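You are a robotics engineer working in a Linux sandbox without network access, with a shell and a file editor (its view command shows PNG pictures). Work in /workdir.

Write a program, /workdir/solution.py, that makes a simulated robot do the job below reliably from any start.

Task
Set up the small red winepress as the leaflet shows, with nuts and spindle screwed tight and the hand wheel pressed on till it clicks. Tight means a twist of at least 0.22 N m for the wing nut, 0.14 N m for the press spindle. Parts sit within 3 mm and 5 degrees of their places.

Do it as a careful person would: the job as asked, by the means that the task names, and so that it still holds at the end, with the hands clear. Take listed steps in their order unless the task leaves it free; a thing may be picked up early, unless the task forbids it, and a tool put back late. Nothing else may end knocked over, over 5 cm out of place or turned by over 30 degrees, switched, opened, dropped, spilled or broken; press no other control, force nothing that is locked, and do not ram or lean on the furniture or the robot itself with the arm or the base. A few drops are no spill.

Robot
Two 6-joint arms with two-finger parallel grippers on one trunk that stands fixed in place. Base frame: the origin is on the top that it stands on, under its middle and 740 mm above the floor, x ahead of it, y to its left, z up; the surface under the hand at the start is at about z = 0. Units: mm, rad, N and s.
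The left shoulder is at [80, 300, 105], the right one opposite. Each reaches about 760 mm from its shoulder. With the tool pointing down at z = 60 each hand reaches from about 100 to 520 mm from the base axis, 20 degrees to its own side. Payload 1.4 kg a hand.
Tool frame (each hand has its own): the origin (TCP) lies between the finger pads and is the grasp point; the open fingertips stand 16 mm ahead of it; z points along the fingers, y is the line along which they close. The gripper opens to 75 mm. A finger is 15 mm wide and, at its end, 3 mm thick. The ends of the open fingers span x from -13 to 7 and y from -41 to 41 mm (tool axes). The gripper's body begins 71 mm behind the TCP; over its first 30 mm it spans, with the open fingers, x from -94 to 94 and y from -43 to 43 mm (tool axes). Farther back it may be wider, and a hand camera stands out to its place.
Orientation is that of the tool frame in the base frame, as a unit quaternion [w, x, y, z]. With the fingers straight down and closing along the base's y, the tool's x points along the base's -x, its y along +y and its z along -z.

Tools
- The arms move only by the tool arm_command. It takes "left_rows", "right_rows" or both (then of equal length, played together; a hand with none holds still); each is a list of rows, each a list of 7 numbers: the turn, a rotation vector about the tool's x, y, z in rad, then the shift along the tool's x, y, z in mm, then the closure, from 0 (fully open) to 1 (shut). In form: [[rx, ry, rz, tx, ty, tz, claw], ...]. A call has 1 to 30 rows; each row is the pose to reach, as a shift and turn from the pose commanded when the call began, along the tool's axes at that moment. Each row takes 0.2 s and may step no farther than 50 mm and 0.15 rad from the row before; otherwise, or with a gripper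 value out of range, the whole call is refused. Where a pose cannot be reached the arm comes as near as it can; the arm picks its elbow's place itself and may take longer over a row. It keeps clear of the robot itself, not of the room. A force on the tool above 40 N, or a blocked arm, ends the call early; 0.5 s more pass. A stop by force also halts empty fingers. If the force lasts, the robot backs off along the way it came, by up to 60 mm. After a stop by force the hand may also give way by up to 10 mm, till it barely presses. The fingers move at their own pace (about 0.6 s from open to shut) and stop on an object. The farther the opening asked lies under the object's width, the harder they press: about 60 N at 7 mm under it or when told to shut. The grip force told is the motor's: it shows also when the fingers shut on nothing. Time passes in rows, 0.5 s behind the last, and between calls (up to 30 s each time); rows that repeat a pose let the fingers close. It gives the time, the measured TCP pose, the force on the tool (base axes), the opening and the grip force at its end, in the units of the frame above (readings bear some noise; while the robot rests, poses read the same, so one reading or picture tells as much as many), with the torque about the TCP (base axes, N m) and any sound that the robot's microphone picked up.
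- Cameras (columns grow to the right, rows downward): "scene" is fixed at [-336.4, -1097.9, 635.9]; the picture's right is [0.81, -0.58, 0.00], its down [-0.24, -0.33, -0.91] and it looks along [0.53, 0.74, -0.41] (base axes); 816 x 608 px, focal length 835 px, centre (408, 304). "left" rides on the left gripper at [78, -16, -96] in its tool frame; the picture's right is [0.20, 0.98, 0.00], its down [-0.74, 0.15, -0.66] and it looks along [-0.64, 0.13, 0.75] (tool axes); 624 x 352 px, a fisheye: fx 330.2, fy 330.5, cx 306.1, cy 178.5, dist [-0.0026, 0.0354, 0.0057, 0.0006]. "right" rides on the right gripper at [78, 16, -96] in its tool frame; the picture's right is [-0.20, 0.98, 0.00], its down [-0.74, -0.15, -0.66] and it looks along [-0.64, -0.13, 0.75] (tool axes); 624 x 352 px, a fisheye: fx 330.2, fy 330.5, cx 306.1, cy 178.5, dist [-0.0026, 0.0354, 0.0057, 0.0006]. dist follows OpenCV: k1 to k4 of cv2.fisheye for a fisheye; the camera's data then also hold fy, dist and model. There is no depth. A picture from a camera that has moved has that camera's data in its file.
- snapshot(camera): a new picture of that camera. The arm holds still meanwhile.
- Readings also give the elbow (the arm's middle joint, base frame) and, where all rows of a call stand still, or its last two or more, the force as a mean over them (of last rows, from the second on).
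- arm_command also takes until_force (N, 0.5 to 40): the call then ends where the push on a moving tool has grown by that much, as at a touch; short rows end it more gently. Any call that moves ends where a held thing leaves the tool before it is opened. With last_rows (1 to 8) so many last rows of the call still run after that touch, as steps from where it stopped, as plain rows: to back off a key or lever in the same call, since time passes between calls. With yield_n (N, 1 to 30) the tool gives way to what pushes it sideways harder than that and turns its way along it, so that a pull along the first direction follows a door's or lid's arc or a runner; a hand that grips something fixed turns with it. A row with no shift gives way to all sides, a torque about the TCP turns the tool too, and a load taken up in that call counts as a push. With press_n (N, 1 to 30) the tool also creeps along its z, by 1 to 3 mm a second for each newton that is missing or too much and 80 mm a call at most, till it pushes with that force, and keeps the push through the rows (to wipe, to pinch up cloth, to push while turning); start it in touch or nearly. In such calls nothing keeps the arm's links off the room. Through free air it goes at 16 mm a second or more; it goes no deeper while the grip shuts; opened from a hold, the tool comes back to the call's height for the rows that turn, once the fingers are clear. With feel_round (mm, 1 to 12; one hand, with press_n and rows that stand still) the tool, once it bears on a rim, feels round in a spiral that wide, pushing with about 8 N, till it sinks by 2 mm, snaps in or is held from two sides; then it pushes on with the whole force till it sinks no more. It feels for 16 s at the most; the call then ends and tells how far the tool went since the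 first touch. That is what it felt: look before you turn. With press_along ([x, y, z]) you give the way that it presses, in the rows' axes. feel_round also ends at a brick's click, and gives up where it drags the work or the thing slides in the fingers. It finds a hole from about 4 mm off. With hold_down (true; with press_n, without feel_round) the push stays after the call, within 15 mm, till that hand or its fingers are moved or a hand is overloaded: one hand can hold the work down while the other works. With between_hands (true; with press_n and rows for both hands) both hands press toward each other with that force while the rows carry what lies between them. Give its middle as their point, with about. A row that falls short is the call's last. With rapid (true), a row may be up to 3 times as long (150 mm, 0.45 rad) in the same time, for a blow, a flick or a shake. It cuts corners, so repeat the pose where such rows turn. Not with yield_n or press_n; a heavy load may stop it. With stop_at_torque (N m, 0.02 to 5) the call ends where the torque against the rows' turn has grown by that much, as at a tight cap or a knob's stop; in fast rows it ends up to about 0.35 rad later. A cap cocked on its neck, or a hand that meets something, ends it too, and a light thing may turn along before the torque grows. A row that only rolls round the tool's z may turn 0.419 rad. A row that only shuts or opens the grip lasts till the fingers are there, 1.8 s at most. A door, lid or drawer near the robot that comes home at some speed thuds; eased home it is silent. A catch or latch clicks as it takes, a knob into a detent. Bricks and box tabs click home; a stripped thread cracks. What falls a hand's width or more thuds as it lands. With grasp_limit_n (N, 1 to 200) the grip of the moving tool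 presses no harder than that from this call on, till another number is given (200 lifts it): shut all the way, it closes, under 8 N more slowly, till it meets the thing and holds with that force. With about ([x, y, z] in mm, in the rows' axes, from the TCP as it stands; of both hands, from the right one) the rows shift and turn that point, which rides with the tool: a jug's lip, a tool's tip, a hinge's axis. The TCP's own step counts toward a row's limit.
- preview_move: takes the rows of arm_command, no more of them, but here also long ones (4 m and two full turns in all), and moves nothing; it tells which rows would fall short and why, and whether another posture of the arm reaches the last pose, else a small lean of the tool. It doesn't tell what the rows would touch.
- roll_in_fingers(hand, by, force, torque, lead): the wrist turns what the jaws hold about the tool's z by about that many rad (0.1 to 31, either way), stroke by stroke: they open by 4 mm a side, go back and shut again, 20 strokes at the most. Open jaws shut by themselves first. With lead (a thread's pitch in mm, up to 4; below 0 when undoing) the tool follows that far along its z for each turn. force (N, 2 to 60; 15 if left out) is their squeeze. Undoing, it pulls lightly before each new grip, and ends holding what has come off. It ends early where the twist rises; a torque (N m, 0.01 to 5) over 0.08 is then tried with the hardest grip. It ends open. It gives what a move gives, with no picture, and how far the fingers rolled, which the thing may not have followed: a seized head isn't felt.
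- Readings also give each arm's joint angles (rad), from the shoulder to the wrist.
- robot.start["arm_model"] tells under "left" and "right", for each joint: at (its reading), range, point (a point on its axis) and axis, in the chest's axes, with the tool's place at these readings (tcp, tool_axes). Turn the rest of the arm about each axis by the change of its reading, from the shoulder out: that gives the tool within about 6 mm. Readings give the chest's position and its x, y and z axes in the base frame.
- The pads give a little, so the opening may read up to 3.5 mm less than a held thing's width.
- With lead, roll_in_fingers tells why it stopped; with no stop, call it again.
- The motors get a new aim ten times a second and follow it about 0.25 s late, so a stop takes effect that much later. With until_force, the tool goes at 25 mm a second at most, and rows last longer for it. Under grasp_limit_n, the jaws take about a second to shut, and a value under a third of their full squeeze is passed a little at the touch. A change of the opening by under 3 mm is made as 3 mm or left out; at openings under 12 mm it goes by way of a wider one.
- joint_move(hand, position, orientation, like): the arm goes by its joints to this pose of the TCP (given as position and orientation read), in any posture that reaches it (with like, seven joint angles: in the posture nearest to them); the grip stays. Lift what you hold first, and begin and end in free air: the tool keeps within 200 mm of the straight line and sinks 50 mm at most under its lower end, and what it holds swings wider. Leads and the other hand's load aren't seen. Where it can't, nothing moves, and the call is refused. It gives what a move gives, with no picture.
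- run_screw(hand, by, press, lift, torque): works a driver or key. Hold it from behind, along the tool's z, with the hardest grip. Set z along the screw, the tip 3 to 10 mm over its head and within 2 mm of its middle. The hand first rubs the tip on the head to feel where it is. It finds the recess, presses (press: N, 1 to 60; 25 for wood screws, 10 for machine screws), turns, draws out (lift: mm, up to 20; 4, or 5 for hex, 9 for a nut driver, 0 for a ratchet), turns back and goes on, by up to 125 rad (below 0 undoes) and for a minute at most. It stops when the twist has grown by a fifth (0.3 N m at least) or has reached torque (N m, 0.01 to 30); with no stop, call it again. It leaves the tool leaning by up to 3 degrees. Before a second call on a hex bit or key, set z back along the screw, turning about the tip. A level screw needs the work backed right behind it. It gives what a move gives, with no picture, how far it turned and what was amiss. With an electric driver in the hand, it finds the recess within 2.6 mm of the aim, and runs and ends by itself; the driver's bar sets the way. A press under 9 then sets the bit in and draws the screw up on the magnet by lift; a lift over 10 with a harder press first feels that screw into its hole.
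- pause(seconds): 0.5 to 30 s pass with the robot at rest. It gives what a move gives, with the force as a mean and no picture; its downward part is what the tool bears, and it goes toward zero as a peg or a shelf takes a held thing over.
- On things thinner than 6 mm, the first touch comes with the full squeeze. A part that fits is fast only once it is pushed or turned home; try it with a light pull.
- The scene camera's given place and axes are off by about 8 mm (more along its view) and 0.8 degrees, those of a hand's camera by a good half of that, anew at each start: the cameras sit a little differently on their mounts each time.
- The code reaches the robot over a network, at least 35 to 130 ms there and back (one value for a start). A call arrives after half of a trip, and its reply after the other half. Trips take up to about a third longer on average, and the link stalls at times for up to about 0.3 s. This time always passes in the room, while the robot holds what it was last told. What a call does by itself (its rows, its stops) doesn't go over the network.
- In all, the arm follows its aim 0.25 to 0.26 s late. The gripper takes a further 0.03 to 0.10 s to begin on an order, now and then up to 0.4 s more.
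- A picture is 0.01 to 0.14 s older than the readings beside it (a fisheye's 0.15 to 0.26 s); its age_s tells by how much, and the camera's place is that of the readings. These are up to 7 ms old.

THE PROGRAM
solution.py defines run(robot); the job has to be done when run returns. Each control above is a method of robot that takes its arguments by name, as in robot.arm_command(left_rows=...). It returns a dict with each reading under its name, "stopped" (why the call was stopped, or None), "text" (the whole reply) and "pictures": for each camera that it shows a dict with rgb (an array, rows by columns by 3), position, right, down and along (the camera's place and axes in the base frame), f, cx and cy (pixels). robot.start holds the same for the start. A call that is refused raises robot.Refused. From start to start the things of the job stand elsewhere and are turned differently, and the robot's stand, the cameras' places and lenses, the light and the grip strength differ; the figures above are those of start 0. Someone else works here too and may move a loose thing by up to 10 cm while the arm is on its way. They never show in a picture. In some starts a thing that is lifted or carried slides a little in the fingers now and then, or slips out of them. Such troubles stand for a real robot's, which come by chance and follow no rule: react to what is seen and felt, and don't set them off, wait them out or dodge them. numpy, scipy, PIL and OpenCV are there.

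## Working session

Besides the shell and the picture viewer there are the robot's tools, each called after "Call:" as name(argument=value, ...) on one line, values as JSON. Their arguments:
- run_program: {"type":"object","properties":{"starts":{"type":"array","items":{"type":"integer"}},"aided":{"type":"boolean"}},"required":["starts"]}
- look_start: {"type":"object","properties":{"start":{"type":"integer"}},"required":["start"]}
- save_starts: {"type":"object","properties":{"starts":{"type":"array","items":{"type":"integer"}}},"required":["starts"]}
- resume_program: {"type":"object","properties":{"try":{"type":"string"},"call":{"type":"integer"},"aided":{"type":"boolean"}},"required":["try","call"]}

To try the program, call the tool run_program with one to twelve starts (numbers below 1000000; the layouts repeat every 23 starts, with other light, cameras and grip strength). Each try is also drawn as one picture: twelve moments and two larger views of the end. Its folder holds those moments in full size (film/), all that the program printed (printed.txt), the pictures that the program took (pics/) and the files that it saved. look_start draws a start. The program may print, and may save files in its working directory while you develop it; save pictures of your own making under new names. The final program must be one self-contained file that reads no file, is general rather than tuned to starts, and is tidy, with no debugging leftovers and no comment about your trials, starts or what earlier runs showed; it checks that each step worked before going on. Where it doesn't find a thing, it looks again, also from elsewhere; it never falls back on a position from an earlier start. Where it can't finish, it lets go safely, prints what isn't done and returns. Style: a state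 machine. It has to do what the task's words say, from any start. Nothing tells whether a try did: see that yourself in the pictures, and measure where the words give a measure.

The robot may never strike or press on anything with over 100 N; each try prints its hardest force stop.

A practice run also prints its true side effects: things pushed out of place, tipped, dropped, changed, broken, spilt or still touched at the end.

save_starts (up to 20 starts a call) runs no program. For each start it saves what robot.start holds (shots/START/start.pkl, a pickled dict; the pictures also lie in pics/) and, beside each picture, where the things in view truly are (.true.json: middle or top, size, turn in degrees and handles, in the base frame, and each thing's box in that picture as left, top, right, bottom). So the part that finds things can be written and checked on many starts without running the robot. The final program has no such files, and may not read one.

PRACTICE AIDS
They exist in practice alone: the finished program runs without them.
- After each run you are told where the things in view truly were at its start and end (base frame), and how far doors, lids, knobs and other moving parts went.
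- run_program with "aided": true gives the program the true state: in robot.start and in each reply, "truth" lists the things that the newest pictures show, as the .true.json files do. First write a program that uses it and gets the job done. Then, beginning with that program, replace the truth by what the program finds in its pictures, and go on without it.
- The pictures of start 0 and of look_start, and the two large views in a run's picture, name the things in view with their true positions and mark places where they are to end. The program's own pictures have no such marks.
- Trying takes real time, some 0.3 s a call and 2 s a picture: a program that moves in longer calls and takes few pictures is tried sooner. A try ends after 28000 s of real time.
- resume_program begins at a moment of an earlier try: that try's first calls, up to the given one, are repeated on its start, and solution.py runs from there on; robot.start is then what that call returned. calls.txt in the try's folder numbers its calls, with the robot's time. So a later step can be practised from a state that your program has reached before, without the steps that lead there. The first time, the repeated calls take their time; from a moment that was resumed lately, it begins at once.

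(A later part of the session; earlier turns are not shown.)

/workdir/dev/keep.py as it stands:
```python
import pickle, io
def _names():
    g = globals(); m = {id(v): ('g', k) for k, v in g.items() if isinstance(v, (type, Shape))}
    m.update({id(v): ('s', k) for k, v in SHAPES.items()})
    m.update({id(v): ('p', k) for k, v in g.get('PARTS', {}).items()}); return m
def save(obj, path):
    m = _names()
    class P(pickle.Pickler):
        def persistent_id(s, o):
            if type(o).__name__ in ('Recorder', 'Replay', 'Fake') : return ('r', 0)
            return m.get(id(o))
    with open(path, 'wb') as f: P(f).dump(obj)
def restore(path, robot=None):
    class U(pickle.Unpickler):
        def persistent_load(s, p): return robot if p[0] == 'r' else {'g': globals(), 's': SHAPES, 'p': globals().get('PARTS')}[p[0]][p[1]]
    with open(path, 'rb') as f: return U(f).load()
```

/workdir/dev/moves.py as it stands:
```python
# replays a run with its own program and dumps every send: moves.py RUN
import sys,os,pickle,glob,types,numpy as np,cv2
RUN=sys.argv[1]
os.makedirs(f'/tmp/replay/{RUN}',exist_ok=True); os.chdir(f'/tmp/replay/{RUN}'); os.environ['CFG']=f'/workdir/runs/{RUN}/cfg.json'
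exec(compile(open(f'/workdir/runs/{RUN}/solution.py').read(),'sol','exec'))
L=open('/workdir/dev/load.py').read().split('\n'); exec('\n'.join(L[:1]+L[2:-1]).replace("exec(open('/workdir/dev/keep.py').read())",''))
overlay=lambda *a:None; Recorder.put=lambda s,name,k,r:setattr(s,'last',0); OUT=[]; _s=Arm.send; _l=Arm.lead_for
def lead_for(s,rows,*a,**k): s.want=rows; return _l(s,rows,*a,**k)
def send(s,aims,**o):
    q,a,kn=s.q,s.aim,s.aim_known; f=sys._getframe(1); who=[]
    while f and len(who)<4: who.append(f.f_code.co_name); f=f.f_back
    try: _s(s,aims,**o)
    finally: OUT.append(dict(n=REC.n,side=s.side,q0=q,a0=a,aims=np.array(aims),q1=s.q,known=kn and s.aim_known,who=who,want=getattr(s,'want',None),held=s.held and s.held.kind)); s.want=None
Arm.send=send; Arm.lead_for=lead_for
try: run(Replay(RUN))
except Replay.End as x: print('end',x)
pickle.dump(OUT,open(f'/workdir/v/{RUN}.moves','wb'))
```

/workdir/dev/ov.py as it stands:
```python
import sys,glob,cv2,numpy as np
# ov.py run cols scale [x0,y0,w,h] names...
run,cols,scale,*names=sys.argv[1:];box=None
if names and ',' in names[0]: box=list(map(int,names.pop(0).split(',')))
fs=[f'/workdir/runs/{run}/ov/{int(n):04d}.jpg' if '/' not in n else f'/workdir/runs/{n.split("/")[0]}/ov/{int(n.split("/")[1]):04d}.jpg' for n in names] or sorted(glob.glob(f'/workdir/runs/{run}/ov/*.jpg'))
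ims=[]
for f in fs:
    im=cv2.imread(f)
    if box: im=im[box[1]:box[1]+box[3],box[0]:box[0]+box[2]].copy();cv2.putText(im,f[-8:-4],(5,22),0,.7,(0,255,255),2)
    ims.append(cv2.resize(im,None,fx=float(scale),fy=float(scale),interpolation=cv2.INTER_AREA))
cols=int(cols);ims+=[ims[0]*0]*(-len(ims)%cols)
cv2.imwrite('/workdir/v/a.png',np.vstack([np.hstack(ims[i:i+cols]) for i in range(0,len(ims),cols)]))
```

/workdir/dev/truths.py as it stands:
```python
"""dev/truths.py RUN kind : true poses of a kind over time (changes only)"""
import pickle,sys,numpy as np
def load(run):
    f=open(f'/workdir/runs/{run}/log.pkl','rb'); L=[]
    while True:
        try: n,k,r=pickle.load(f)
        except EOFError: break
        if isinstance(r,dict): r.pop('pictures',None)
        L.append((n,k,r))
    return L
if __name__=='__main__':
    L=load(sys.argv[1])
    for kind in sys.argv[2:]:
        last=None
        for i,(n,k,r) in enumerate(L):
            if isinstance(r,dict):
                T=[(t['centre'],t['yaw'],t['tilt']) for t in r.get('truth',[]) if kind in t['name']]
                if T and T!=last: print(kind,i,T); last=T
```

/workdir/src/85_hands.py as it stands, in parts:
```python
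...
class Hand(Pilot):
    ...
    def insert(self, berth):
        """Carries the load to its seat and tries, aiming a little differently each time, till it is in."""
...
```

```bash
cd /workdir && for s in 0 1 13; do echo == $s; grep -nE 'stroke|turn |TIGHTEN|plan (nut|spindle)' runs/018_start$s/dev.txt | awk '/plan/{print; c=0; next} {buf[NR]=$0} /TIGHTEN/{for(i=NR-3;i<=NR;i++) if(i in buf && !(i in done)){print buf[i]; done[i]=1}; c=14; next} c>0{print; done[NR]=1; c--}' | cut -d: -f2- | cut -c1-150 | grep -v 'plan nut.*spot True' | head -62; done
```

```text
== 0
[501]  plan nut right cost 3.0 w 37.6 pitch -45 spot False seat (0.0 -90.0 180.3 | 0.0 0.0 0.0)
[669]   stroke 23 grip 1 at 90 open 2.9 twist -0.01 ([353.0, -200.0, 192.0], -131.0, 0)
[670]    turn 90 got 90 twist 0.02 open 2.9 z 181.2 F [-0.7 -1.5 -0.3] drift [ 0.13  1.21 -0.13]
[675]   stroke 24 grip 0 at 90 open 37.0 twist -0.02 ([353.0, -200.0, 191.0], 139.0, 0)
[676] TIGHTEN nut t 1622 real 2185 cpu 146
[677]    turn 92 got 90 twist 0.25 open 37.0 z 180.9 F [-0.7 -2.7  0.3] drift [-0.5   1.02 -0.18]
[684]   stroke 25 grip 1 at 90 open 2.9 twist -0.03 ([353.0, -200.0, 191.0], 50.0, 0)
[684] TIGHTEN nut t 1634 real 2204 cpu 147
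[685]    turn 5 got 3 twist 0.31 open 3.1 z 181.0 F [-0.5 -1.5  1.5] drift [-0.73  1.24  0.19]
[686]    turn 10 got 8 twist 0.40 open 3.2 z 181.0 F [ 0.3 -1.4  1.2] drift [-0.04  0.64 -0.05]
[717]  plan nut left cost 7.4 w 37.6 pitch 100 spot False seat (0.0 90.0 180.3 | 0.0 0.0 0.0)
[903]   stroke 24 grip 1 at 90 open 2.9 twist 0.02 ([353.0, -20.0, 191.0], 157.0, 0)
[904]    turn 90 got 90 twist 0.11 open 2.9 z 181.0 F [-2.   0.2 -0.1] drift [ 0.46  0.03 -0.78]
[910]   stroke 25 grip 0 at 90 open 37.0 twist -0.01 ([353.0, -20.0, 191.0], 66.0, 0)
[911] TIGHTEN nut t 2136 real 2972 cpu 173
[912]    turn 17 got 15 twist 0.26 open 37.0 z 181.1 F [ 1.5 -2.7  0.7] drift [ 0.97  0.54 -0.07]
[913]    turn 22 got 20 twist 0.22 open 37.0 z 181.1 F [ 0.6 -1.2  0.9] drift [0.98 0.21 0.33]
[914]    turn 27 got 25 twist 0.29 open 37.0 z 181.1 F [ 0.5 -2.3  0.3] drift [0.28 0.24 0.08]
[915]    turn 32 got 30 twist 0.29 open 37.0 z 181.0 F [-1.3  0.   0. ] drift [0.68 0.38 0.3 ]
[916]    turn 37 got 34 twist 0.37 open 37.0 z 181.0 F [-0.9 -2.3  0. ] drift [0.78 0.9  0.1 ]
[921]  plan spindle right cost 2.4 w 29 pitch 75 spot False seat (0.0 0.0 -3.3 | 0.0 0.0 0.0)
[944]  plan spindle right cost 0.4 w 13.5 pitch 90 spot True seat (0.0 0.0 -3.3 | 0.0 0.0 0.0)
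[970]  plan spindle left cost 1.7 w 29 pitch 55 spot False seat (0.0 0.0 -3.3 | 0.0 0.0 0.0)
[1071]   stroke 12 grip 0 at 116 open 25.4 twist -0.03 None
[1072]    turn 116 got 116 twist 0.08 open 25.4 z 167.4 F [-1.3 -2.3 -0.7] drift [ 0.43  0.62 -0.5 ]
[1078]   stroke 13 grip 0 at 120 open 25.4 twist 0.07 None
[1079] TIGHTEN spindle t 2530 real 3556 cpu 199
[1080]    turn 24 got 21 twist 0.95 open 25.8 z 166.7 F [ 2.9 -2.6  1.6] drift [-0.54  1.17 -0.59]
[1081]    turn 29 got 26 twist 0.96 open 26.8 z 166.7 F [ 3.1 -2.1  2. ] drift [-0.56  1.67 -0.2 ]
== 1
[368]  plan nut right cost 2.3 w 37.6 pitch 55 spot False seat (0.0 -90.0 180.3 | 0.0 0.0 0.0)
[547]   stroke 24 grip 0 at 90 open 36.8 twist 0.04 ([353.0, 150.0, 191.0], -88.0, 0)
[548]    turn 90 got 90 twist 0.05 open 36.8 z 180.7 F [-1.2 -0.6  0.1] drift [-0.21  0.11  0.05]
[554]   stroke 25 grip 1 at 91 open 3.0 twist -0.08 ([353.0, 150.0, 191.0], -178.0, 0)
[555] TIGHTEN nut t 1241 real 1788 cpu 132
[556]    turn 31 got 30 twist 0.23 open 3.0 z 180.5 F [-0.2 -1.4 -0.3] drift [ 0.19  0.1  -0.16]
[557]    turn 36 got 34 twist 0.29 open 3.1 z 180.5 F [-0.1 -0.8  1.2] drift [ 0.08 -0.28 -0.12]
[558]    turn 41 got 39 twist 0.37 open 3.3 z 180.5 F [-1.9 -1.1 -0.4] drift [-0.61 -0.8  -0.04]
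[658]  plan nut right cost 7.9 w 37.6 pitch 100 spot False seat (0.0 90.0 180.3 | 0.0 0.0 0.0)
[835]   stroke 24 grip 1 at 90 open 2.9 twist 0.03 ([353.0, 330.0, 191.0], -143.0, 0)
[836]    turn 90 got 90 twist 0.08 open 2.9 z 181.1 F [-0.4  0.2 -0.5] drift [-0.25  1.54 -0.13]
[842]   stroke 25 grip 0 at 91 open 36.9 twist 0.02 ([353.0, 330.0, 191.0], 127.0, 0)
[843] TIGHTEN nut t 1839 real 2620 cpu 162
[844]    turn 21 got 19 twist 0.28 open 36.9 z 180.9 F [ 1.1 -2.2  0.5] drift [-0.33 -0.05  0.49]
[845]    turn 26 got 24 twist 0.38 open 36.9 z 180.9 F [ 0.7 -3.1  1.2] drift [-0.68  0.1   0.05]
[850]  plan spindle left cost 3.1 w 29 pitch 90 spot False seat (0.0 0.0 -3.3 | 0.0 0.0 0.0)
[942]   stroke 11 grip 0 at 117 open 25.5 twist 0.02 None
[943]    turn 117 got 116 twist 0.02 open 25.5 z 168.1 F [ 0.2 -2.   0. ] drift [ 0.68  0.74 -0.34]
[948]   stroke 12 grip 0 at 116 open 25.5 twist 0.02 None
[949] TIGHTEN spindle t 2072 real 3031 cpu 170
[950]    turn 114 got 112 twist 0.19 open 25.5 z 167.3 F [-1.3 -1.  -0.6] drift [ 0.45  0.54 -0.13]
[957]   stroke 13 grip 0 at 118 open 25.6 twist 0.12 None
[957] TIGHTEN spindle t 2084 real 3048 cpu 171
[958]    turn 5 got 3 twist 1.00 open 26.2 z 166.7 F [ 0.  -3.6  2.4] drift [ 0.5   1.59 -0.59]
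[959]    turn 10 got 7 twist 0.97 open 27.1 z 166.7 F [ 0.1 -4.2  2. ] drift [ 1.17  1.72 -0.56]
== 13
[377]  plan nut right cost 3.0 w 37.6 pitch 85 spot False seat (0.0 -90.0 180.3 | 0.0 0.0 0.0)
[553]   stroke 24 grip 0 at 90 open 37.1 twist -0.03 ([353.0, 150.0, 191.0], -92.0, 0)
[554]    turn 90 got 90 twist 0.00 open 37.1 z 180.8 F [-2.3 -0.4 -0.6] drift [-0.8   0.45 -0.77]
[560]   stroke 25 grip 1 at 91 open 2.9 twist 0.02 ([353.0, 150.0, 191.0], 178.0, 0)
[561] TIGHTEN nut t 1280 real 1844 cpu 140
[562]    turn 25 got 24 twist 0.24 open 3.2 z 180.6 F [-1.1 -0.7 -1.3] drift [0.17 0.65 0.22]
[563]    turn 30 got 28 twist 0.30 open 3.2 z 180.6 F [ 0.7 -2.5 -2.4] drift [-0.53 -0.04 -0.44]
[564]    turn 35 got 33 twist 0.38 open 3.5 z 180.6 F [-0.7 -3.  -2.8] drift [-0.45 -0.36 -0.2 ]
[569]  plan nut right cost 3.8 w 37.6 pitch 95 spot False seat (0.0 90.0 180.3 | 0.0 0.0 0.0)
[738]   stroke 23 grip 0 at 89 open 37.1 twist 0.02 ([353.0, 330.0, 192.0], -53.0, 0)
[739]    turn 89 got 88 twist 0.06 open 37.1 z 181.0 F [-1.8 -0.4 -0.2] drift [-1.08  0.06 -0.21]
[744]   stroke 24 grip 1 at 90 open 2.9 twist 0.04 ([353.0, 330.0, 191.0], -143.0, 0)
[745] TIGHTEN nut t 1665 real 2494 cpu 151
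[752]   stroke 25 grip 0 at 93 open 37.1 twist 0.01 ([353.0, 330.0, 191.0], 129.0, 0)
[752] TIGHTEN nut t 1676 real 2508 cpu 152
[753]    turn 5 got 3 twist 0.21 open 37.1 z 180.7 F [ 2.2 -0.8  1.4] drift [-0.35  0.25  0.28]
[754]    turn 10 got 8 twist 0.29 open 37.1 z 180.7 F [-0.7 -0.2  2.4] drift [-0.46  0.17  0.16]
[755]    turn 15 got 12 twist 0.34 open 37.1 z 180.7 F [ 1.2 -0.9  2. ] drift [-0.18  0.41  0.65]
[756]    turn 20 got 17 twist 0.42 open 36.8 z 180.6 F [ 2.  -1.8  1.3] drift [-0.54 -0.11  0.15]
[776]  plan spindle right cost 3.6 w 29 pitch 85 spot False seat (0.0 0.0 -3.3 | 0.0 0.0 0.0)
[885]   stroke 12 grip 0 at 120 open 25.6 twist -0.01 None
[886]    turn 120 got 120 twist 0.10 open 25.6 z 167.3 F [-0.7 -2.3 -0.3] drift [ 1.72  0.19 -0.44]
[892]   stroke 13 grip 0 at 115 open 25.6 twist 0.09 None
[893] TIGHTEN spindle t 2015 real 3099 cpu 175
[894]    turn 21 got 18 twist 0.96 open 26.2 z 166.8 F [-0.2 -4.3  3.2] drift [ 0.87  0.95 -0.02]
[895]    turn 26 got 22 twist 0.85 open 26.9 z 166.8 F [ 0.3 -4.   2.6] drift [ 1.31  1.09 -0.36]
```

```bash
cd /workdir && python3 - <<'E'
import sys; sys.path.insert(0,'/workdir/dev')
from truths import *
for s,n,kind,h in ((0,933,'spindle','right'),(7,975,'wheel','right'),(9,477,'hoop','left')):
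    L=load(f'018_start{s}')
    print('==',s,kind)
    for i in range(n-4,n+3):
        nm,k,r=L[i]
        T=[(t['centre'],t['yaw'],t['tilt']) for t in r.get('truth',[]) if kind in t['name']]
        print(i,nm,len(k.get(h+'_rows',[])),r.get('t'),r.get(h+'_position'),r.get(h+'_opening'),r.get('heard'),T)
E
sed -n '/plan parcel/,/INSERT/p' runs/018_start0/dev.txt | head -12 | cut -c1-170;  sed -n '/plan parcel/,/INSERT/p' runs/018_start9/dev.txt | head -12 | cut -c1-170; python3 dev/truths.py 018_start0 parcel | head -3;  python3 dev/truths.py 018_start9 parcel | head -3; cat /tmp/mv*.txt | tail -5
```

```text
== 0 spindle
929 arm_command 2 2165.7 [305.4, -367.7, 19.4] 43.0 None []
930 arm_command 2 2166.9 [305.3, -367.5, 19.5] 29.0 None []
931 arm_command 7 2169.0 [308.5, -367.1, 33.6] 29.0 None []
932 snapshot 0 None None None None []
933 arm_command 22 2172.4 [351.1, -339.9, 101.0] 0.0 None []
934 arm_command 2 2173.4 [350.9, -340.3, 101.0] 0.0 None []
935 arm_command 2 2174.7 [350.9, -340.4, 101.0] 10.0 None []
== 7 wheel
971 arm_command 2 2177.7 [564.1, -500.4, 15.7] 72.5 None []
972 arm_command 2 2179.4 [564.0, -500.7, 15.7] 56.6 None []
973 arm_command 7 2181.4 [561.3, -498.4, 27.6] 56.6 None []
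974 snapshot 0 None None None None []
975 arm_command 22 2185.4 [434.7, -158.1, 257.2] 0.0 thud []
976 arm_command 2 2186.4 [435.1, -157.4, 257.4] 0.0 None []
977 arm_command 2 2187.4 [435.2, -157.7, 257.5] 10.0 None []
== 9 hoop
473 arm_command 2 1097.7 [543.6, 423.1, 29.5] 30.0 None [([556.0, 369.0, 9.0], -169.0, 0)]
474 arm_command 2 1098.8 [543.8, 422.6, 29.0] 14.3 None [([556.0, 369.0, 9.0], -169.0, 0)]
475 arm_command 7 1100.8 [538.2, 421.3, 38.0] 14.3 None [([550.0, 367.0, 16.0], -169.0, 2)]
476 snapshot 0 None None None None [([550.0, 367.0, 16.0], -169.0, 2)]
477 arm_command 27 1104.2 [522.7, 223.3, 206.1] 0.0 thud [([537.0, 217.0, 9.0], 180.0, 0)]
478 arm_command 2 1105.1 [523.9, 223.1, 206.4] 0.0 None [([537.0, 217.0, 9.0], 180.0, 0)]
479 arm_command 2 1106.3 [525.1, 222.5, 207.4] 10.0 None [([537.0, 217.0, 9.0], 180.0, 0)]
[105]  plan parcel right cost 2.3 w 58 pitch 10 spot False seat (0.0 0.0 60.0 | 0.0 0.0 0.0)
[105] FETCH parcel t 272 real 360 cpu 39
[109]  examine parcel sup 0.53 moved (-0.5 0.5 -0.0 | 0.0 0.0 0.9) tool (-0.3 0.7 -0.6 | -0.1 -0.1 -0.4)
[109] SEARCH parcel t 284 real 369 cpu 40
[173] CHOOSE parcel t 408 real 474 cpu 43
[173]  plan parcel right cost 2.3 w 58 pitch 20 spot False seat (0.0 0.0 60.0 | 0.0 0.0 0.0)
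[173] FETCH parcel t 408 real 475 cpu 44
[176]  examine parcel sup 0.78 moved (-0.5 0.5 -0.0 | 0.0 0.0 -1.3) tool (0.4 0.4 -0.9 | -0.1 0.0 -0.3)
[178]  examine parcel sup 0.93 moved (0.1 -0.3 -0.0 | 0.0 -0.0 0.3) tool (-0.3 -0.1 -0.3 | -0.0 -0.1 -0.1)
[183]  examine parcel sup 1.07 moved (-0.2 0.1 0.1 | 0.5 -0.1 0.1) tool (-0.6 -0.4 0.2 | 0.1 -0.1 0.1)
[183]   took right open 57.5 w 58 pitch 20 grip 4.2
[183] INSERT parcel t 426 real 492 cpu 44
[101]  plan parcel right cost 2.4 w 58 pitch 10 spot False seat (0.0 0.0 60.0 | 0.0 0.0 0.0)
[101] FETCH parcel t 245 real 340 cpu 39
[105]  examine parcel sup 0.59 moved (-0.6 0.4 -0.0 | 0.0 0.0 1.2) tool (0.1 -0.5 -0.3 | 0.1 -0.0 -0.2)
[105] SEARCH parcel t 257 real 351 cpu 40
[163] CHOOSE parcel t 361 real 439 cpu 43
[163]  plan parcel right cost 2.4 w 58 pitch 5 spot False seat (0.0 0.0 60.0 | 0.0 0.0 0.0)
[163] FETCH parcel t 361 real 440 cpu 43
[166]  examine parcel sup 0.62 moved (-0.9 -1.2 -0.0 | -0.0 0.0 -0.8) tool (0.7 0.8 0.4 | -0.1 0.3 -0.1)
[168]  examine parcel sup 0.82 moved (-0.3 -0.2 -0.0 | -0.0 0.0 -0.4) tool (0.3 0.1 0.2 | 0.1 0.1 -0.0)
[173]  examine parcel sup 0.93 moved (0.2 -0.2 -0.7 | 0.5 -0.2 -0.1) tool (-0.2 -0.5 0.1 | 0.1 -0.1 0.3)
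[173]   took right open 57.2 w 58 pitch 5 grip 6.9
[173] INSERT parcel t 380 real 458 cpu 45
parcel 0 [([224.0, -451.0, 18.0], 164.0, 0)]
parcel 181 [([223.0, -451.0, 18.0], 163.0, 0)]
parcel 182 [([222.0, -451.0, 32.0], 163.0, 0)]
parcel 0 [([208.0, -377.0, 18.0], -172.0, 0)]
parcel 172 [([208.0, -377.0, 32.0], -172.0, 0)]
parcel 174 [([303.0, -112.0, 108.0], -177.0, 0)]
```

```bash
cd /workdir && cat src/50_search.py
```

```text
# ---------------------------------------------------------------------------
# Finding the table and the things on it
# ---------------------------------------------------------------------------

AREA = np.array([[20.0, -760.0], [780.0, 860.0]])
CELL = 2.0
LYING = turn(0, np.pi / 2)
LYING_NUT = shift(z=8.4) @ LYING @ shift(z=-11)
TIPPED_NUT = shift(z=7.2) @ turn(0, 122 * DEG) @ shift(z=-11)

# The ways in which a thing can rest on the table, the usual one first, each with the turn after which
# it looks the same.
RESTS = {
    "press": [(np.eye(4), 2 * np.pi)],
    "ring": [(np.eye(4), np.pi / 4)],
    "hoop": [(np.eye(4), np.pi / 4)],
    "yoke": [(np.eye(4), np.pi)],
    "rack": [(np.eye(4), 2 * np.pi)],
    "block": [(np.eye(4), np.pi / 2)],
    "beaker": [(np.eye(4), 0)],
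    "parcel": [(np.eye(4), 0)],
    "plunger": [(np.eye(4), 0)],
    "wheel": [(np.eye(4), 0)],
    "nut": [(LYING_NUT, 2 * np.pi), (np.eye(4), np.pi), (TIPPED_NUT, 2 * np.pi),
            (LYING_NUT @ turn(2, 20 * DEG), 2 * np.pi), (LYING_NUT @ turn(2, -20 * DEG), 2 * np.pi)],
    "spindle": [(shift(z=11.5) @ turn(0, 83 * DEG) @ shift(z=-39), 2 * np.pi)],
    "stave": [(np.eye(4), np.pi), (shift(z=6) @ turn(1, np.pi / 2) @ shift(z=-45), 2 * np.pi),
              (shift(z=13) @ LYING @ shift(z=-45), 2 * np.pi)],
}

# The ways to lay a thing down, the best first. A nut that is laid with its wings level rolls over.
STEADY_RESTS = RESTS | {"nut": RESTS["nut"][1:]}

# Redness, yellowness and brightness against the table's wood, and how much they vary.
RED, BLACK, OAK = (0.8, -0.3, -0.5), (-0.29, -0.5, -0.72), (0.12, 0.2, -0.35)
TINTS = {
    "press": ((0.25, -0.05, -0.5), (0.3, 0.2, 0.4)), "hoop": (RED, (0.35, 0.25, 0.4)), "yoke": (RED, (0.35, 0.25, 0.4)),
    "ring": (BLACK, (0.15, 0.2, 0.3)), "wheel": (BLACK, (0.15, 0.2, 0.3)),
    "rack": (OAK, (0.12, 0.2, 0.3)), "stave": (OAK, (0.12, 0.2, 0.3)), "plunger": (OAK, (0.12, 0.2, 0.3)),
    "block": ((-0.03, 0, 0), (0.1, 0.15, 0.2)), "parcel": ((-0.06, -0.03, 0.02), (0.08, 0.12, 0.12)),
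    "beaker": ((-0.14, -0.24, -0.2), (0.12, 0.15, 0.2)), "nut": ((-0.03, 0.4, -0.1), (0.12, 0.18, 0.3)),
    "spindle": ((-0.22, -0.42, -0.25), (0.1, 0.16, 0.3)),
}


def tint_misfit(kind, tint, channels=3):
    usual, spread = TINTS[kind]
    return (((tint - usual) / spread)[..., :channels] ** 2).sum(-1)


def level_grid(low, high, step):
    x, y = (np.arange(a, b, step) for a, b in zip(low, high))
    return np.stack(np.broadcast_arrays(x[:, None], y[None], 0.0), -1)


def table_plane(pictures):
    """The frame of the nearly level plane on which the pictures' textures agree best."""
    tile, heights = 10, span(40, 2)
    grid = level_grid((60, -700), (710, 800), 5)
    total, squares = np.zeros((2, len(heights)) + grid.shape[:2], np.float32)
    for picture in pictures:
        grey = np.float32(picture.rgb).sum(2)
        fine = cv2.GaussianBlur(grey, (0, 0), 1.0) - cv2.GaussianBlur(grey, (0, 0), 2.5)
        fine *= picture.open_pixels() / np.sqrt(cv2.GaussianBlur(fine ** 2, (0, 0), 5) + 9)
        into = inv(picture.eye.pose)
        under, level, over = (picture.project(apply(into, grid + z * UP)) for z in (-40, 0, 40))
        for k, u in enumerate(heights / 40):
            texture = sample(fine, level + u * (over - under) / 2 + u * u * ((over + under) / 2 - level))
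            total[k] += texture
            squares[k] += texture ** 2
    rows, columns = np.array(grid.shape[:2]) // tile
    match = (total ** 2 - squares).reshape(len(heights), rows, tile, columns, tile).mean((2, 4))
    match = np.arcsinh(match.reshape(len(heights), -1))
    middles = grid.reshape(rows, tile, columns, tile, 3).mean((1, 3)).reshape(-1, 3) - [350, 0, -1]
    plane = np.zeros(3)
    for steps in ((0.005, 0.003, 2), (0.001, 0.0006, 0.4)):
        planes = plane + lattice(span(12, 1), span(12, 1), span(12, 1)) * steps
        index = (planes @ middles.T - heights[0]) / 2
        scores = sum(np.interp(at, np.arange(len(heights)), m) for at, m in zip(index.T, match.T))
        plane = planes[scores.argmax()]
    return motion([350, 0, plane[2], plane[1], -plane[0], 0]) @ shift(x=-350)


def find_leaflet(points):
    """The pose of the leaning sheet on which the most features lie."""
    points = points[(points[:, 2] > 15) & (points[:, 0] < AREA[1, 0] - 40)]
    best, pose = 40, None
    for yaw in span(15, 0.5) * DEG:
        sheet = apply(inv(turn(2, yaw) @ LEAFLET_LEAN), points)
        for level in sheet[:40 * (len(sheet) // 40):len(sheet) // 40 or 1, 2]:
            across = np.sort(sheet[np.abs(sheet[:, 2] - level) < 2.5, 1])
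            ends = np.searchsorted(across, across + 410)
            first = (ends - np.arange(len(ends))).argmax()
            if ends[first] - first > best:
                best, middle = ends[first] - first, np.percentile(across[first:ends[first]], [0.5, 99.5]).mean()
                pose = turn(2, yaw) @ shift(level / LEAFLET_LEAN[0, 2], middle)
    return pose


class Bench:
    """The bare wood. Past its rim other things may stand, the taller the farther out."""

    def __init__(self, top):
        wood = np.uint8((np.abs(top.paint[..., :2]) < [0.15, 0.2]).all(-1))
        _, labels, stats, _ = cv2.connectedComponentsWithStats(cv2.morphologyEx(wood, cv2.MORPH_OPEN, np.ones((9, 9))))
        hull = cv2.convexHull(np.float32(top.grid[labels == 1 + stats[1:, cv2.CC_STAT_AREA].argmax(), :2]))
        corners = cv2.approxPolyDP(hull, 6, True)[:, 0]
        self.inward = unit(np.roll(corners, -1, 0) - corners)[:, ::-1] * [-1, 1]
        self.rim = (self.inward * corners).sum(1)
        self.gaps = CELL * cv2.distanceTransform(cv2.medianBlur(wood, 7), cv2.DIST_L2, 3)

    def bare(self, points):
        """How far points are from anything that isn't the colour of wood."""
        cells = ((points[..., :2] - AREA[0]) / CELL).astype(int).clip(0, np.array(self.gaps.shape) - 1)
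        return self.gaps[cells[..., 0], cells[..., 1]]

    def take_in(self, points):
        """Moves the rim out past points at which a part was found."""
        self.rim = np.minimum(self.rim, (points[:, :2] @ self.inward.T).min(0))

    def inset(self, points):
        return (points[..., :2] @ self.inward.T - self.rim).min(-1)

    def height(self, points):
        return np.clip(-0.6 * (self.inset(points) + 15), 0, 130)


class TopView:
    """The pictures laid onto level planes, on which level edges keep their true shape."""

    MARGIN = 90

    def __init__(self, pictures, area):
        self.pictures, self.low = pictures, area[0]
        self.grid = level_grid(*area, CELL)
        self.masks = [picture.open_pixels() for picture in pictures]
        self.slices, self.paint = {}, self.tints(10)

    def layers(self, z):
        """Per picture: the window of cells that it shows, their colours and their weights."""
        for picture, mask in zip(self.pictures, self.masks):
            eye = picture.eye.pose
            into = inv(eye)
            coarse = self.grid[::8, ::8] + z * UP
            quality = ((eye[2, 3] - z) / norm(coarse - eye[:3, 3])).clip(0, 1)
            cells = np.argwhere((sample(mask, picture.project(apply(into, coarse))) > 0) & (quality > 0.5))
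            if not len(cells):
                continue
            window = tuple(slice(max(0, 8 * a - 8), 8 * b + 9) for a, b in zip(cells.min(0), cells.max(0)))
            points = self.grid[window] + z * UP
            uv = picture.project(apply(into, points))
            steep = ((eye[2, 3] - z) / norm(points - eye[:3, 3]) - 0.5).clip(0, 1)
            blur = max(0.3, 0.35 * CELL * picture.focal[0] / max(eye[2, 3] - z, 60))
            colours = sample(cv2.GaussianBlur(picture.rgb, (0, 0), blur), uv)
            yield picture, window, colours, np.float32(2 * steep * sample(mask, uv))

    def edges(self, z):
        if z not in self.slices:
            total = np.zeros((8,) + self.grid.shape[:2], np.float32)
            weights = np.full(self.grid.shape[:2], 0.1, np.float32)
            for _, window, colours, weight in self.layers(z):
                gx, gy, noise = colour_gradients(colours)
                for k, edge in enumerate(edge_maps(gy, gx, noise)):
                    total[k][window] += weight * edge
                weights[window] += weight
            spread = [cv2.GaussianBlur(cv2.dilate(edge / weights, np.ones((2, 2))), (0, 0), 0.7) for edge in total]
            self.slices[z] = [np.pad(np.int8(100 * (edge - cv2.blur(edge, (15, 15)))), self.MARGIN)
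                              for edge in spread]
        return self.slices[z]

    def tints(self, z):
        """Each cell's tint against the wood; far from any tint where no picture shows the cell."""
        total = np.zeros(self.grid.shape[:2] + (4,), np.float32) + [0.01, 0.01, 0.01, 1e-3]
        for picture, window, colours, weight in self.layers(z):
            total[window] += np.dstack([picture.against_wood(tints(colours)) * weight[..., None], weight])
        return np.float32(total[..., :3] / total[..., 3:])

    def candidates(self, kind, shape, rest, period, allowed, count):
        """The poses at which the shape's outline from above and its colour fit best."""
        far = turn(0, np.pi) @ shift(z=-3000) @ rest
        points, tangents = outline(shape, far, 2 / 3000)
        chosen = np.linspace(0, len(points) - 1, min(len(points), 70)).astype(int)
        points, tangents = apply(rest, points[chosen]), tangents[chosen] @ rest[:3, :3].T
        levels = np.array([6, 11, 16, 22, 26, 33, 39, 48, 60, 66, 96, 167, 192])
        levels = levels[np.abs(points[:, 2:] - levels).argmin(1)]
        rows, columns = self.grid.shape[:2]
        skin = apply(rest, shape.skin[::8])
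        paint = np.exp(-tint_misfit(kind, self.paint, 2) / 2) * 20 * len(points) / len(skin)
        paint = np.pad(np.int16(paint), self.MARGIN)
        best, best_yaw = np.zeros((rows, columns), np.int16), np.zeros((rows, columns), np.float32)
        for yaw in np.linspace(0, period, int(period * norm(points[:, :2]).mean() / 2.5) + 2)[:-1]:
            score = np.zeros((rows, columns), np.int16)
            cells = np.rint(apply(turn(2, yaw), points)[:, :2] / CELL).astype(int) + self.MARGIN
            for (i, j), k, z in zip(cells, normal_index(apply(turn(2, yaw), tangents)), levels):
                score += self.edges(z)[k][i:i + rows, j:j + columns]
            for i, j in np.rint(apply(turn(2, yaw), skin)[:, :2] / CELL).astype(int) + self.MARGIN:
                score += paint[i:i + rows, j:j + columns]
            best_yaw[score > best] = yaw
            np.maximum(best, score, out=best)
        poses, best = [], best * allowed
        for _ in range(count):
            i, j = np.unravel_index(best.argmax(), best.shape)
            poses.append(shift(*self.grid[i, j] - [1, 1, 0]) @ turn(2, best_yaw[i, j]) @ rest)
            best[max(0, i - 6):i + 7, max(0, j - 6):j + 7] = 0
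        return poses


class Guess:
    """A shape at a pose on the table, fitted to pictures and judged by them."""

    def __init__(self, kind, shape, pose, pictures, screens):
        self.kind, self.shape, self.pose = kind, shape, pose
        views = [(picture, inv(picture.eye.pose)) for picture in pictures]
        for reach, blur in ((6, 2.5), (4, 1.2), (3, 0.8)):
            found = [(Edges(picture, shape, into @ self.pose, screens[picture], reach), into) for picture, into in views]
            found = [(edges, into) for edges, into in found if edges.share > 0.4 and edges.count > 8]
            found = sorted(found, key=lambda pair: -pair[0].count)[:5]
            views = [(edges.picture, into) for edges, into in found]
            for _ in range(3 if found else 0):
                self.slide(found, blur)
        self.support, self.tint = 0.0, np.zeros(3)
        if found:
            agreement = np.concatenate([edges.agreement(into @ self.pose, 0.8) for edges, into in found])
            self.support = agreement.sum() / (len(agreement) + 10)
            self.tint = np.median([self.tint_in(picture, into, screens[picture]) for picture, into in views], 0)

    @property
    def middle(self):
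        return apply(self.pose, self.shape.middle)

    @property
    def merit(self):
        return self.support - 0.02 * tint_misfit(self.kind, self.tint)

    def slide(self, found, blur):
        frame = shift(*self.middle)
        ways = adjoint(inv(self.pose) @ frame)[:, [0, 1, 5]]
        H, g = map(sum, zip(*(edges.pull(into @ self.pose, blur) for edges, into in found)))
        step = np.linalg.solve(ways.T @ H @ ways + np.diag([0.05, 0.05, 30]), ways.T @ g)
        self.pose = frame @ shift(*step[:2]) @ turn(2, step[2]) @ inv(frame) @ self.pose

    def tint_in(self, picture, into, screens):
        T = into @ self.pose
        skin, ground = apply(T, self.shape.skin), apply(into, polygon(self.shape.radius + 8, 0, 40, self.middle[:2]))
        own, around = (picture.tints_at(points[picture.shows(points, [apply(T, self.shape.triangles), *screens])])
                       for points in (skin, ground))
        if not len(own) or not len(around):
            return np.zeros(3)
        return np.r_[picture.against_wood(np.median(own, 0))[:2], np.median(own[:, 2]) - np.median(around[:, 2])]
```

```bash
cd /workdir && sed -n '/\[571\]  plan/,/\[598\]/p;/\[781\]  plan/,/\[815\]/p' runs/018_start9/dev.txt | cut -c1-150 | head -40; python3 dev/truths.py 018_start9 nut | awk '($2<600||($2>780&&$2<815))' | cut -c1-130; ls runs/018_start9/ov | grep -E '^0(57|58|59|78|79|80)' | tr '\n' ' '; cat /tmp/mv*.txt | tail; ls v/*.moves
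```

```text
[571]  plan nut right cost 2.8 w 37.6 pitch 80 spot False seat (0.0 -90.0 180.3 | 0.0 0.0 0.0)
[571] FETCH nut t 1322 real 1660 cpu 148
[575]  examine nut sup 0.88 moved (-0.6 0.0 0.3 | 0.0 0.0 0.0) tool (1.4 1.9 -0.8 | -0.4 0.1 -0.2)
[577]  examine nut sup 0.91 moved (-0.0 0.0 -0.1 | 0.0 0.2 -0.0) tool (-0.2 0.1 -0.3 | -0.0 -0.0 0.0)
[585] TROUBLE FETCH the fingers closed to 25 mm on the nut
[585] RECOVER nut t 1359 real 1685 cpu 148
[586] CHOOSE nut t 1360 real 1687 cpu 148
[586]  plan nut right cost 3.1 w 37.6 pitch -60 spot False seat (0.0 -90.0 180.3 | 0.0 0.0 0.0)
[586] FETCH nut t 1360 real 1688 cpu 149
[590]  examine nut sup 0.96 moved (-0.5 0.0 -0.1 | 0.0 0.1 -0.0) tool (0.5 -1.0 0.1 | 0.1 0.1 0.1)
[592]  examine nut sup 0.94 moved (-0.2 0.0 0.0 | 0.0 0.0 -0.0) tool (-0.3 -0.0 -0.1 | -0.0 -0.1 -0.1)
[597]  examine nut sup 0.90 moved (-0.1 -0.7 0.5 | 0.3 0.0 0.1) tool (-0.3 0.7 0.8 | -0.1 0.0 -0.1)
[597]   took right open 36.7 w 37.6 pitch -60 grip 58.9
[597] INSERT nut t 1380 real 1705 cpu 151
[600]  examine nut sup 1.05 moved (0.0 -0.1 0.6 | 0.5 0.1 -0.1) tool (-0.5 0.1 -0.2 | -0.1 -0.2 -0.1)
[602]  examine nut sup 1.13 moved (-0.0 -0.1 0.4 | 0.2 0.2 -0.0) tool (0.1 -0.1 -0.0 | -0.0 -0.0 -0.1)
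[602]   lined (0.7 0.0 14.1 | 0.3 0.1 -0.2) want (0.0 0.0 15.0 | 0.0 0.0 0.0) F [ 0.8 -0.3 -0.1]
[603]   guided (-0.0 0.5 8.4 | 0.5 -0.3 -4.0) want (0.0 0.0 7.7 | 0.0 0.0 -4.0) F [-1.4 -2.1  1.1] open 36.7
[604]   guided (0.1 0.8 8.8 | 0.7 -0.3 -14.9) want (-0.0 0.5 7.0 | 0.0 0.0 -15.0) F [-0.2 -2.9  3.8] open 36.7
[604]   try_seat True [0. 0.]
[606]   let go
[606] CHECK nut t 1401 real 1741 cpu 153
[608]  examine nut sup 1.02 moved (0.1 -0.8 -0.1 | -0.8 -0.1 0.2) tool (-0.5 -0.1 0.1 | -0.1 -0.1 -0.1)
[608]   sits (0.0 0.0 9.0 | -0.0 -0.0 -14.7) ([303.0, -200.0, 198.0], 150.0, 0)
[612]  examine nut sup 1.06 moved (-0.2 -0.3 -0.7 | 0.0 0.0 -0.0) tool (0.3 0.2 -0.1 | -0.0 0.1 0.1)
[615]   stroke 1 grip 0 at 93 open 37.0 twist 0.02 ([303.0, -200.0, 198.0], 150.0, 0)
[616]    turn 93 got 92 twist 0.01 open 37.0 z 188.5 F [-0.2  0.6  0.2] drift [0.82 0.27 0.2 ]
[622]   stroke 2 grip 1 at 91 open 3.0 twist 0.00 ([303.0, -200.0, 198.0], 59.0, 0)
[623]    turn 91 got 91 twist 0.00 open 3.0 z 188.2 F [-1.8 -0.5 -1.7] drift [ 1.08  0.84 -0.04]
[628]   stroke 3 grip 0 at 90 open 37.0 twist -0.04 ([303.0, -200.0, 198.0], -32.0, 0)
[629]    turn 90 got 89 twist 0.04 open 37.0 z 187.8 F [ 0.2 -0.4 -0.1] drift [0.91 0.8  0.06]
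[633]  examine nut sup 0.86 moved (-0.0 -0.1 -0.2 | -0.0 -0.0 0.3) tool (0.1 0.7 0.0 | -0.1 0.1 -0.1)
[635]   stroke 4 grip 1 at 91 open 3.0 twist -0.07 ([303.0, -200.0, 198.0], -122.0, 0)
[636]    turn 91 got 91 twist 0.04 open 3.0 z 187.2 F [-1.1 -0.5  0. ] drift [ 0.02  0.74 -0.3 ]
[641]   stroke 5 grip 0 at 91 open 37.0 twist 0.01 ([303.0, -200.0, 197.0], 148.0, 0)
[642]    turn 91 got 90 twist 0.03 open 37.0 z 186.9 F [ 0.3 -0.6 -0.3] drift [-0.08  0.37 -0.27]
[647]   stroke 6 grip 1 at 91 open 3.0 twist -0.02 ([303.0, -200.0, 197.0], 58.0, 0)
[648]    turn 91 got 91 twist 0.06 open 3.0 z 186.6 F [ 0.6 -0.3  0.1] drift [-0.22  1.05  0.16]
[652]  examine nut sup 1.02 moved (0.0 0.0 -0.0 | -0.0 -0.0 0.4) tool (0.1 0.7 -0.0 | -0.1 0.0 -0.1)
[654]   stroke 7 grip 0 at 91 open 37.0 twist 0.05 ([303.0, -200.0, 197.0], -32.0, 0)
nut 0 [([442.0, -237.0, 9.0], -33.0, 90), ([393.0, -496.0, 9.0], -22.0, 90)]
nut 579 [([442.0, -237.0, 9.0], -33.0, 90), ([396.0, -497.0, 8.0], -22.0, 90)]
nut 584 [([442.0, -237.0, 9.0], -33.0, 90), ([403.0, -498.0, 11.0], -22.0, 90)]
nut 585 [([442.0, -237.0, 9.0], -33.0, 90), ([403.0, -498.0, 8.0], -22.0, 90)]
nut 595 [([442.0, -237.0, 9.0], -32.0, 90), ([403.0, -498.0, 8.0], -22.0, 90)]
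nut 596 [([442.0, -238.0, 23.0], -32.0, 90), ([403.0, -498.0, 8.0], -22.0, 90)]
nut 598 [([343.0, -235.0, 204.0], -131.0, 67), ([403.0, -498.0, 8.0], -22.0, 90)]
nut 599 [([302.0, -200.0, 209.0], 165.0, 1), ([403.0, -498.0, 8.0], -22.0, 90)]
nut 790 [([303.0, -200.0, 191.0], 146.0, 0), ([408.0, -487.0, 19.0], -112.0, 70)]
nut 791 [([303.0, -200.0, 191.0], 146.0, 0), ([414.0, -468.0, 11.0], -109.0, 0)]
nut 810 [([303.0, -200.0, 191.0], 146.0, 0), ([413.0, -469.0, 11.0], -109.0, 1)]
nut 811 [([303.0, -200.0, 191.0], 146.0, 0), ([413.0, -469.0, 26.0], -109.0, 1)]
nut 813 [([303.0, -200.0, 191.0], 146.0, 0), ([301.0, -21.0, 211.0], -45.0, 1)]
0571.jpg 0575.jpg 0577.jpg 0590.jpg 0592.jpg 0597.jpg 0781.jpg 0785.jpg 0787.jpg 0795.jpg 0805.jpg 0807.jpg v/015_start0.moves
v/015_start21.moves
```

```bash
cd /workdir && python3 dev/ov.py 018_start9 2 0.9 330,60,600,400 575 577 785 787; sed -n '/\[781\]  plan/,/\[807\]/p' runs/018_start9/dev.txt | cut -c1-150; ps aux | grep moves.py | head -3; cat /tmp/mv0.txt
```

```text
[781]  plan nut right cost 2.7 w 37.6 pitch 80 spot False seat (0.0 90.0 180.3 | 0.0 0.0 0.0)
[781] FETCH nut t 1758 real 2331 cpu 161
[785]  examine nut sup 0.66 moved (9.1 0.1 -2.1 | -0.0 2.7 -0.0) tool (1.0 2.2 -0.9 | -0.5 -0.0 -0.3)
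[787]  examine nut sup 0.62 moved (0.5 0.0 0.1 | -0.0 -0.2 -0.0) tool (-1.0 -0.9 -0.4 | -0.0 0.1 0.1)
[791] TROUBLE FETCH the fingers closed to 3 mm on the nut
[791] RECOVER nut t 1777 real 2346 cpu 162
[792] CHOOSE nut t 1779 real 2348 cpu 162
[792]  plan nut right cost 3.9 w 37.6 pitch 95 spot False seat (0.0 90.0 180.3 | 0.0 0.0 0.0)
[792] FETCH nut t 1779 real 2349 cpu 164
[795]  examine nut sup 0.05 moved (0.1 0.0 -0.0 | 0.0 0.0 0.0) tool (-0.0 0.6 -0.6 | -0.2 -0.0 -0.0)
[795] SEARCH nut t 1783 real 2353 cpu 164
[802] CHOOSE nut t 1795 real 2364 cpu 165
[802]  plan nut right cost 2.2 w 37.6 pitch 30 spot False seat (0.0 90.0 180.3 | 0.0 0.0 0.0)
[802] FETCH nut t 1795 real 2366 cpu 166
[805]  examine nut sup 1.06 moved (0.1 0.3 0.0 | -0.0 -0.0 -0.1) tool (-2.4 1.4 -0.2 | -0.2 -0.3 -0.2)
[807]  examine nut sup 1.08 moved (-0.0 -0.0 0.0 | -0.0 -0.0 0.5) tool (-0.0 -0.2 -0.0 | 0.1 0.0 -0.1)
agent     7163  0.0  0.0   4324  2692 ?        S    19:21   0:00 grep moves.py
```

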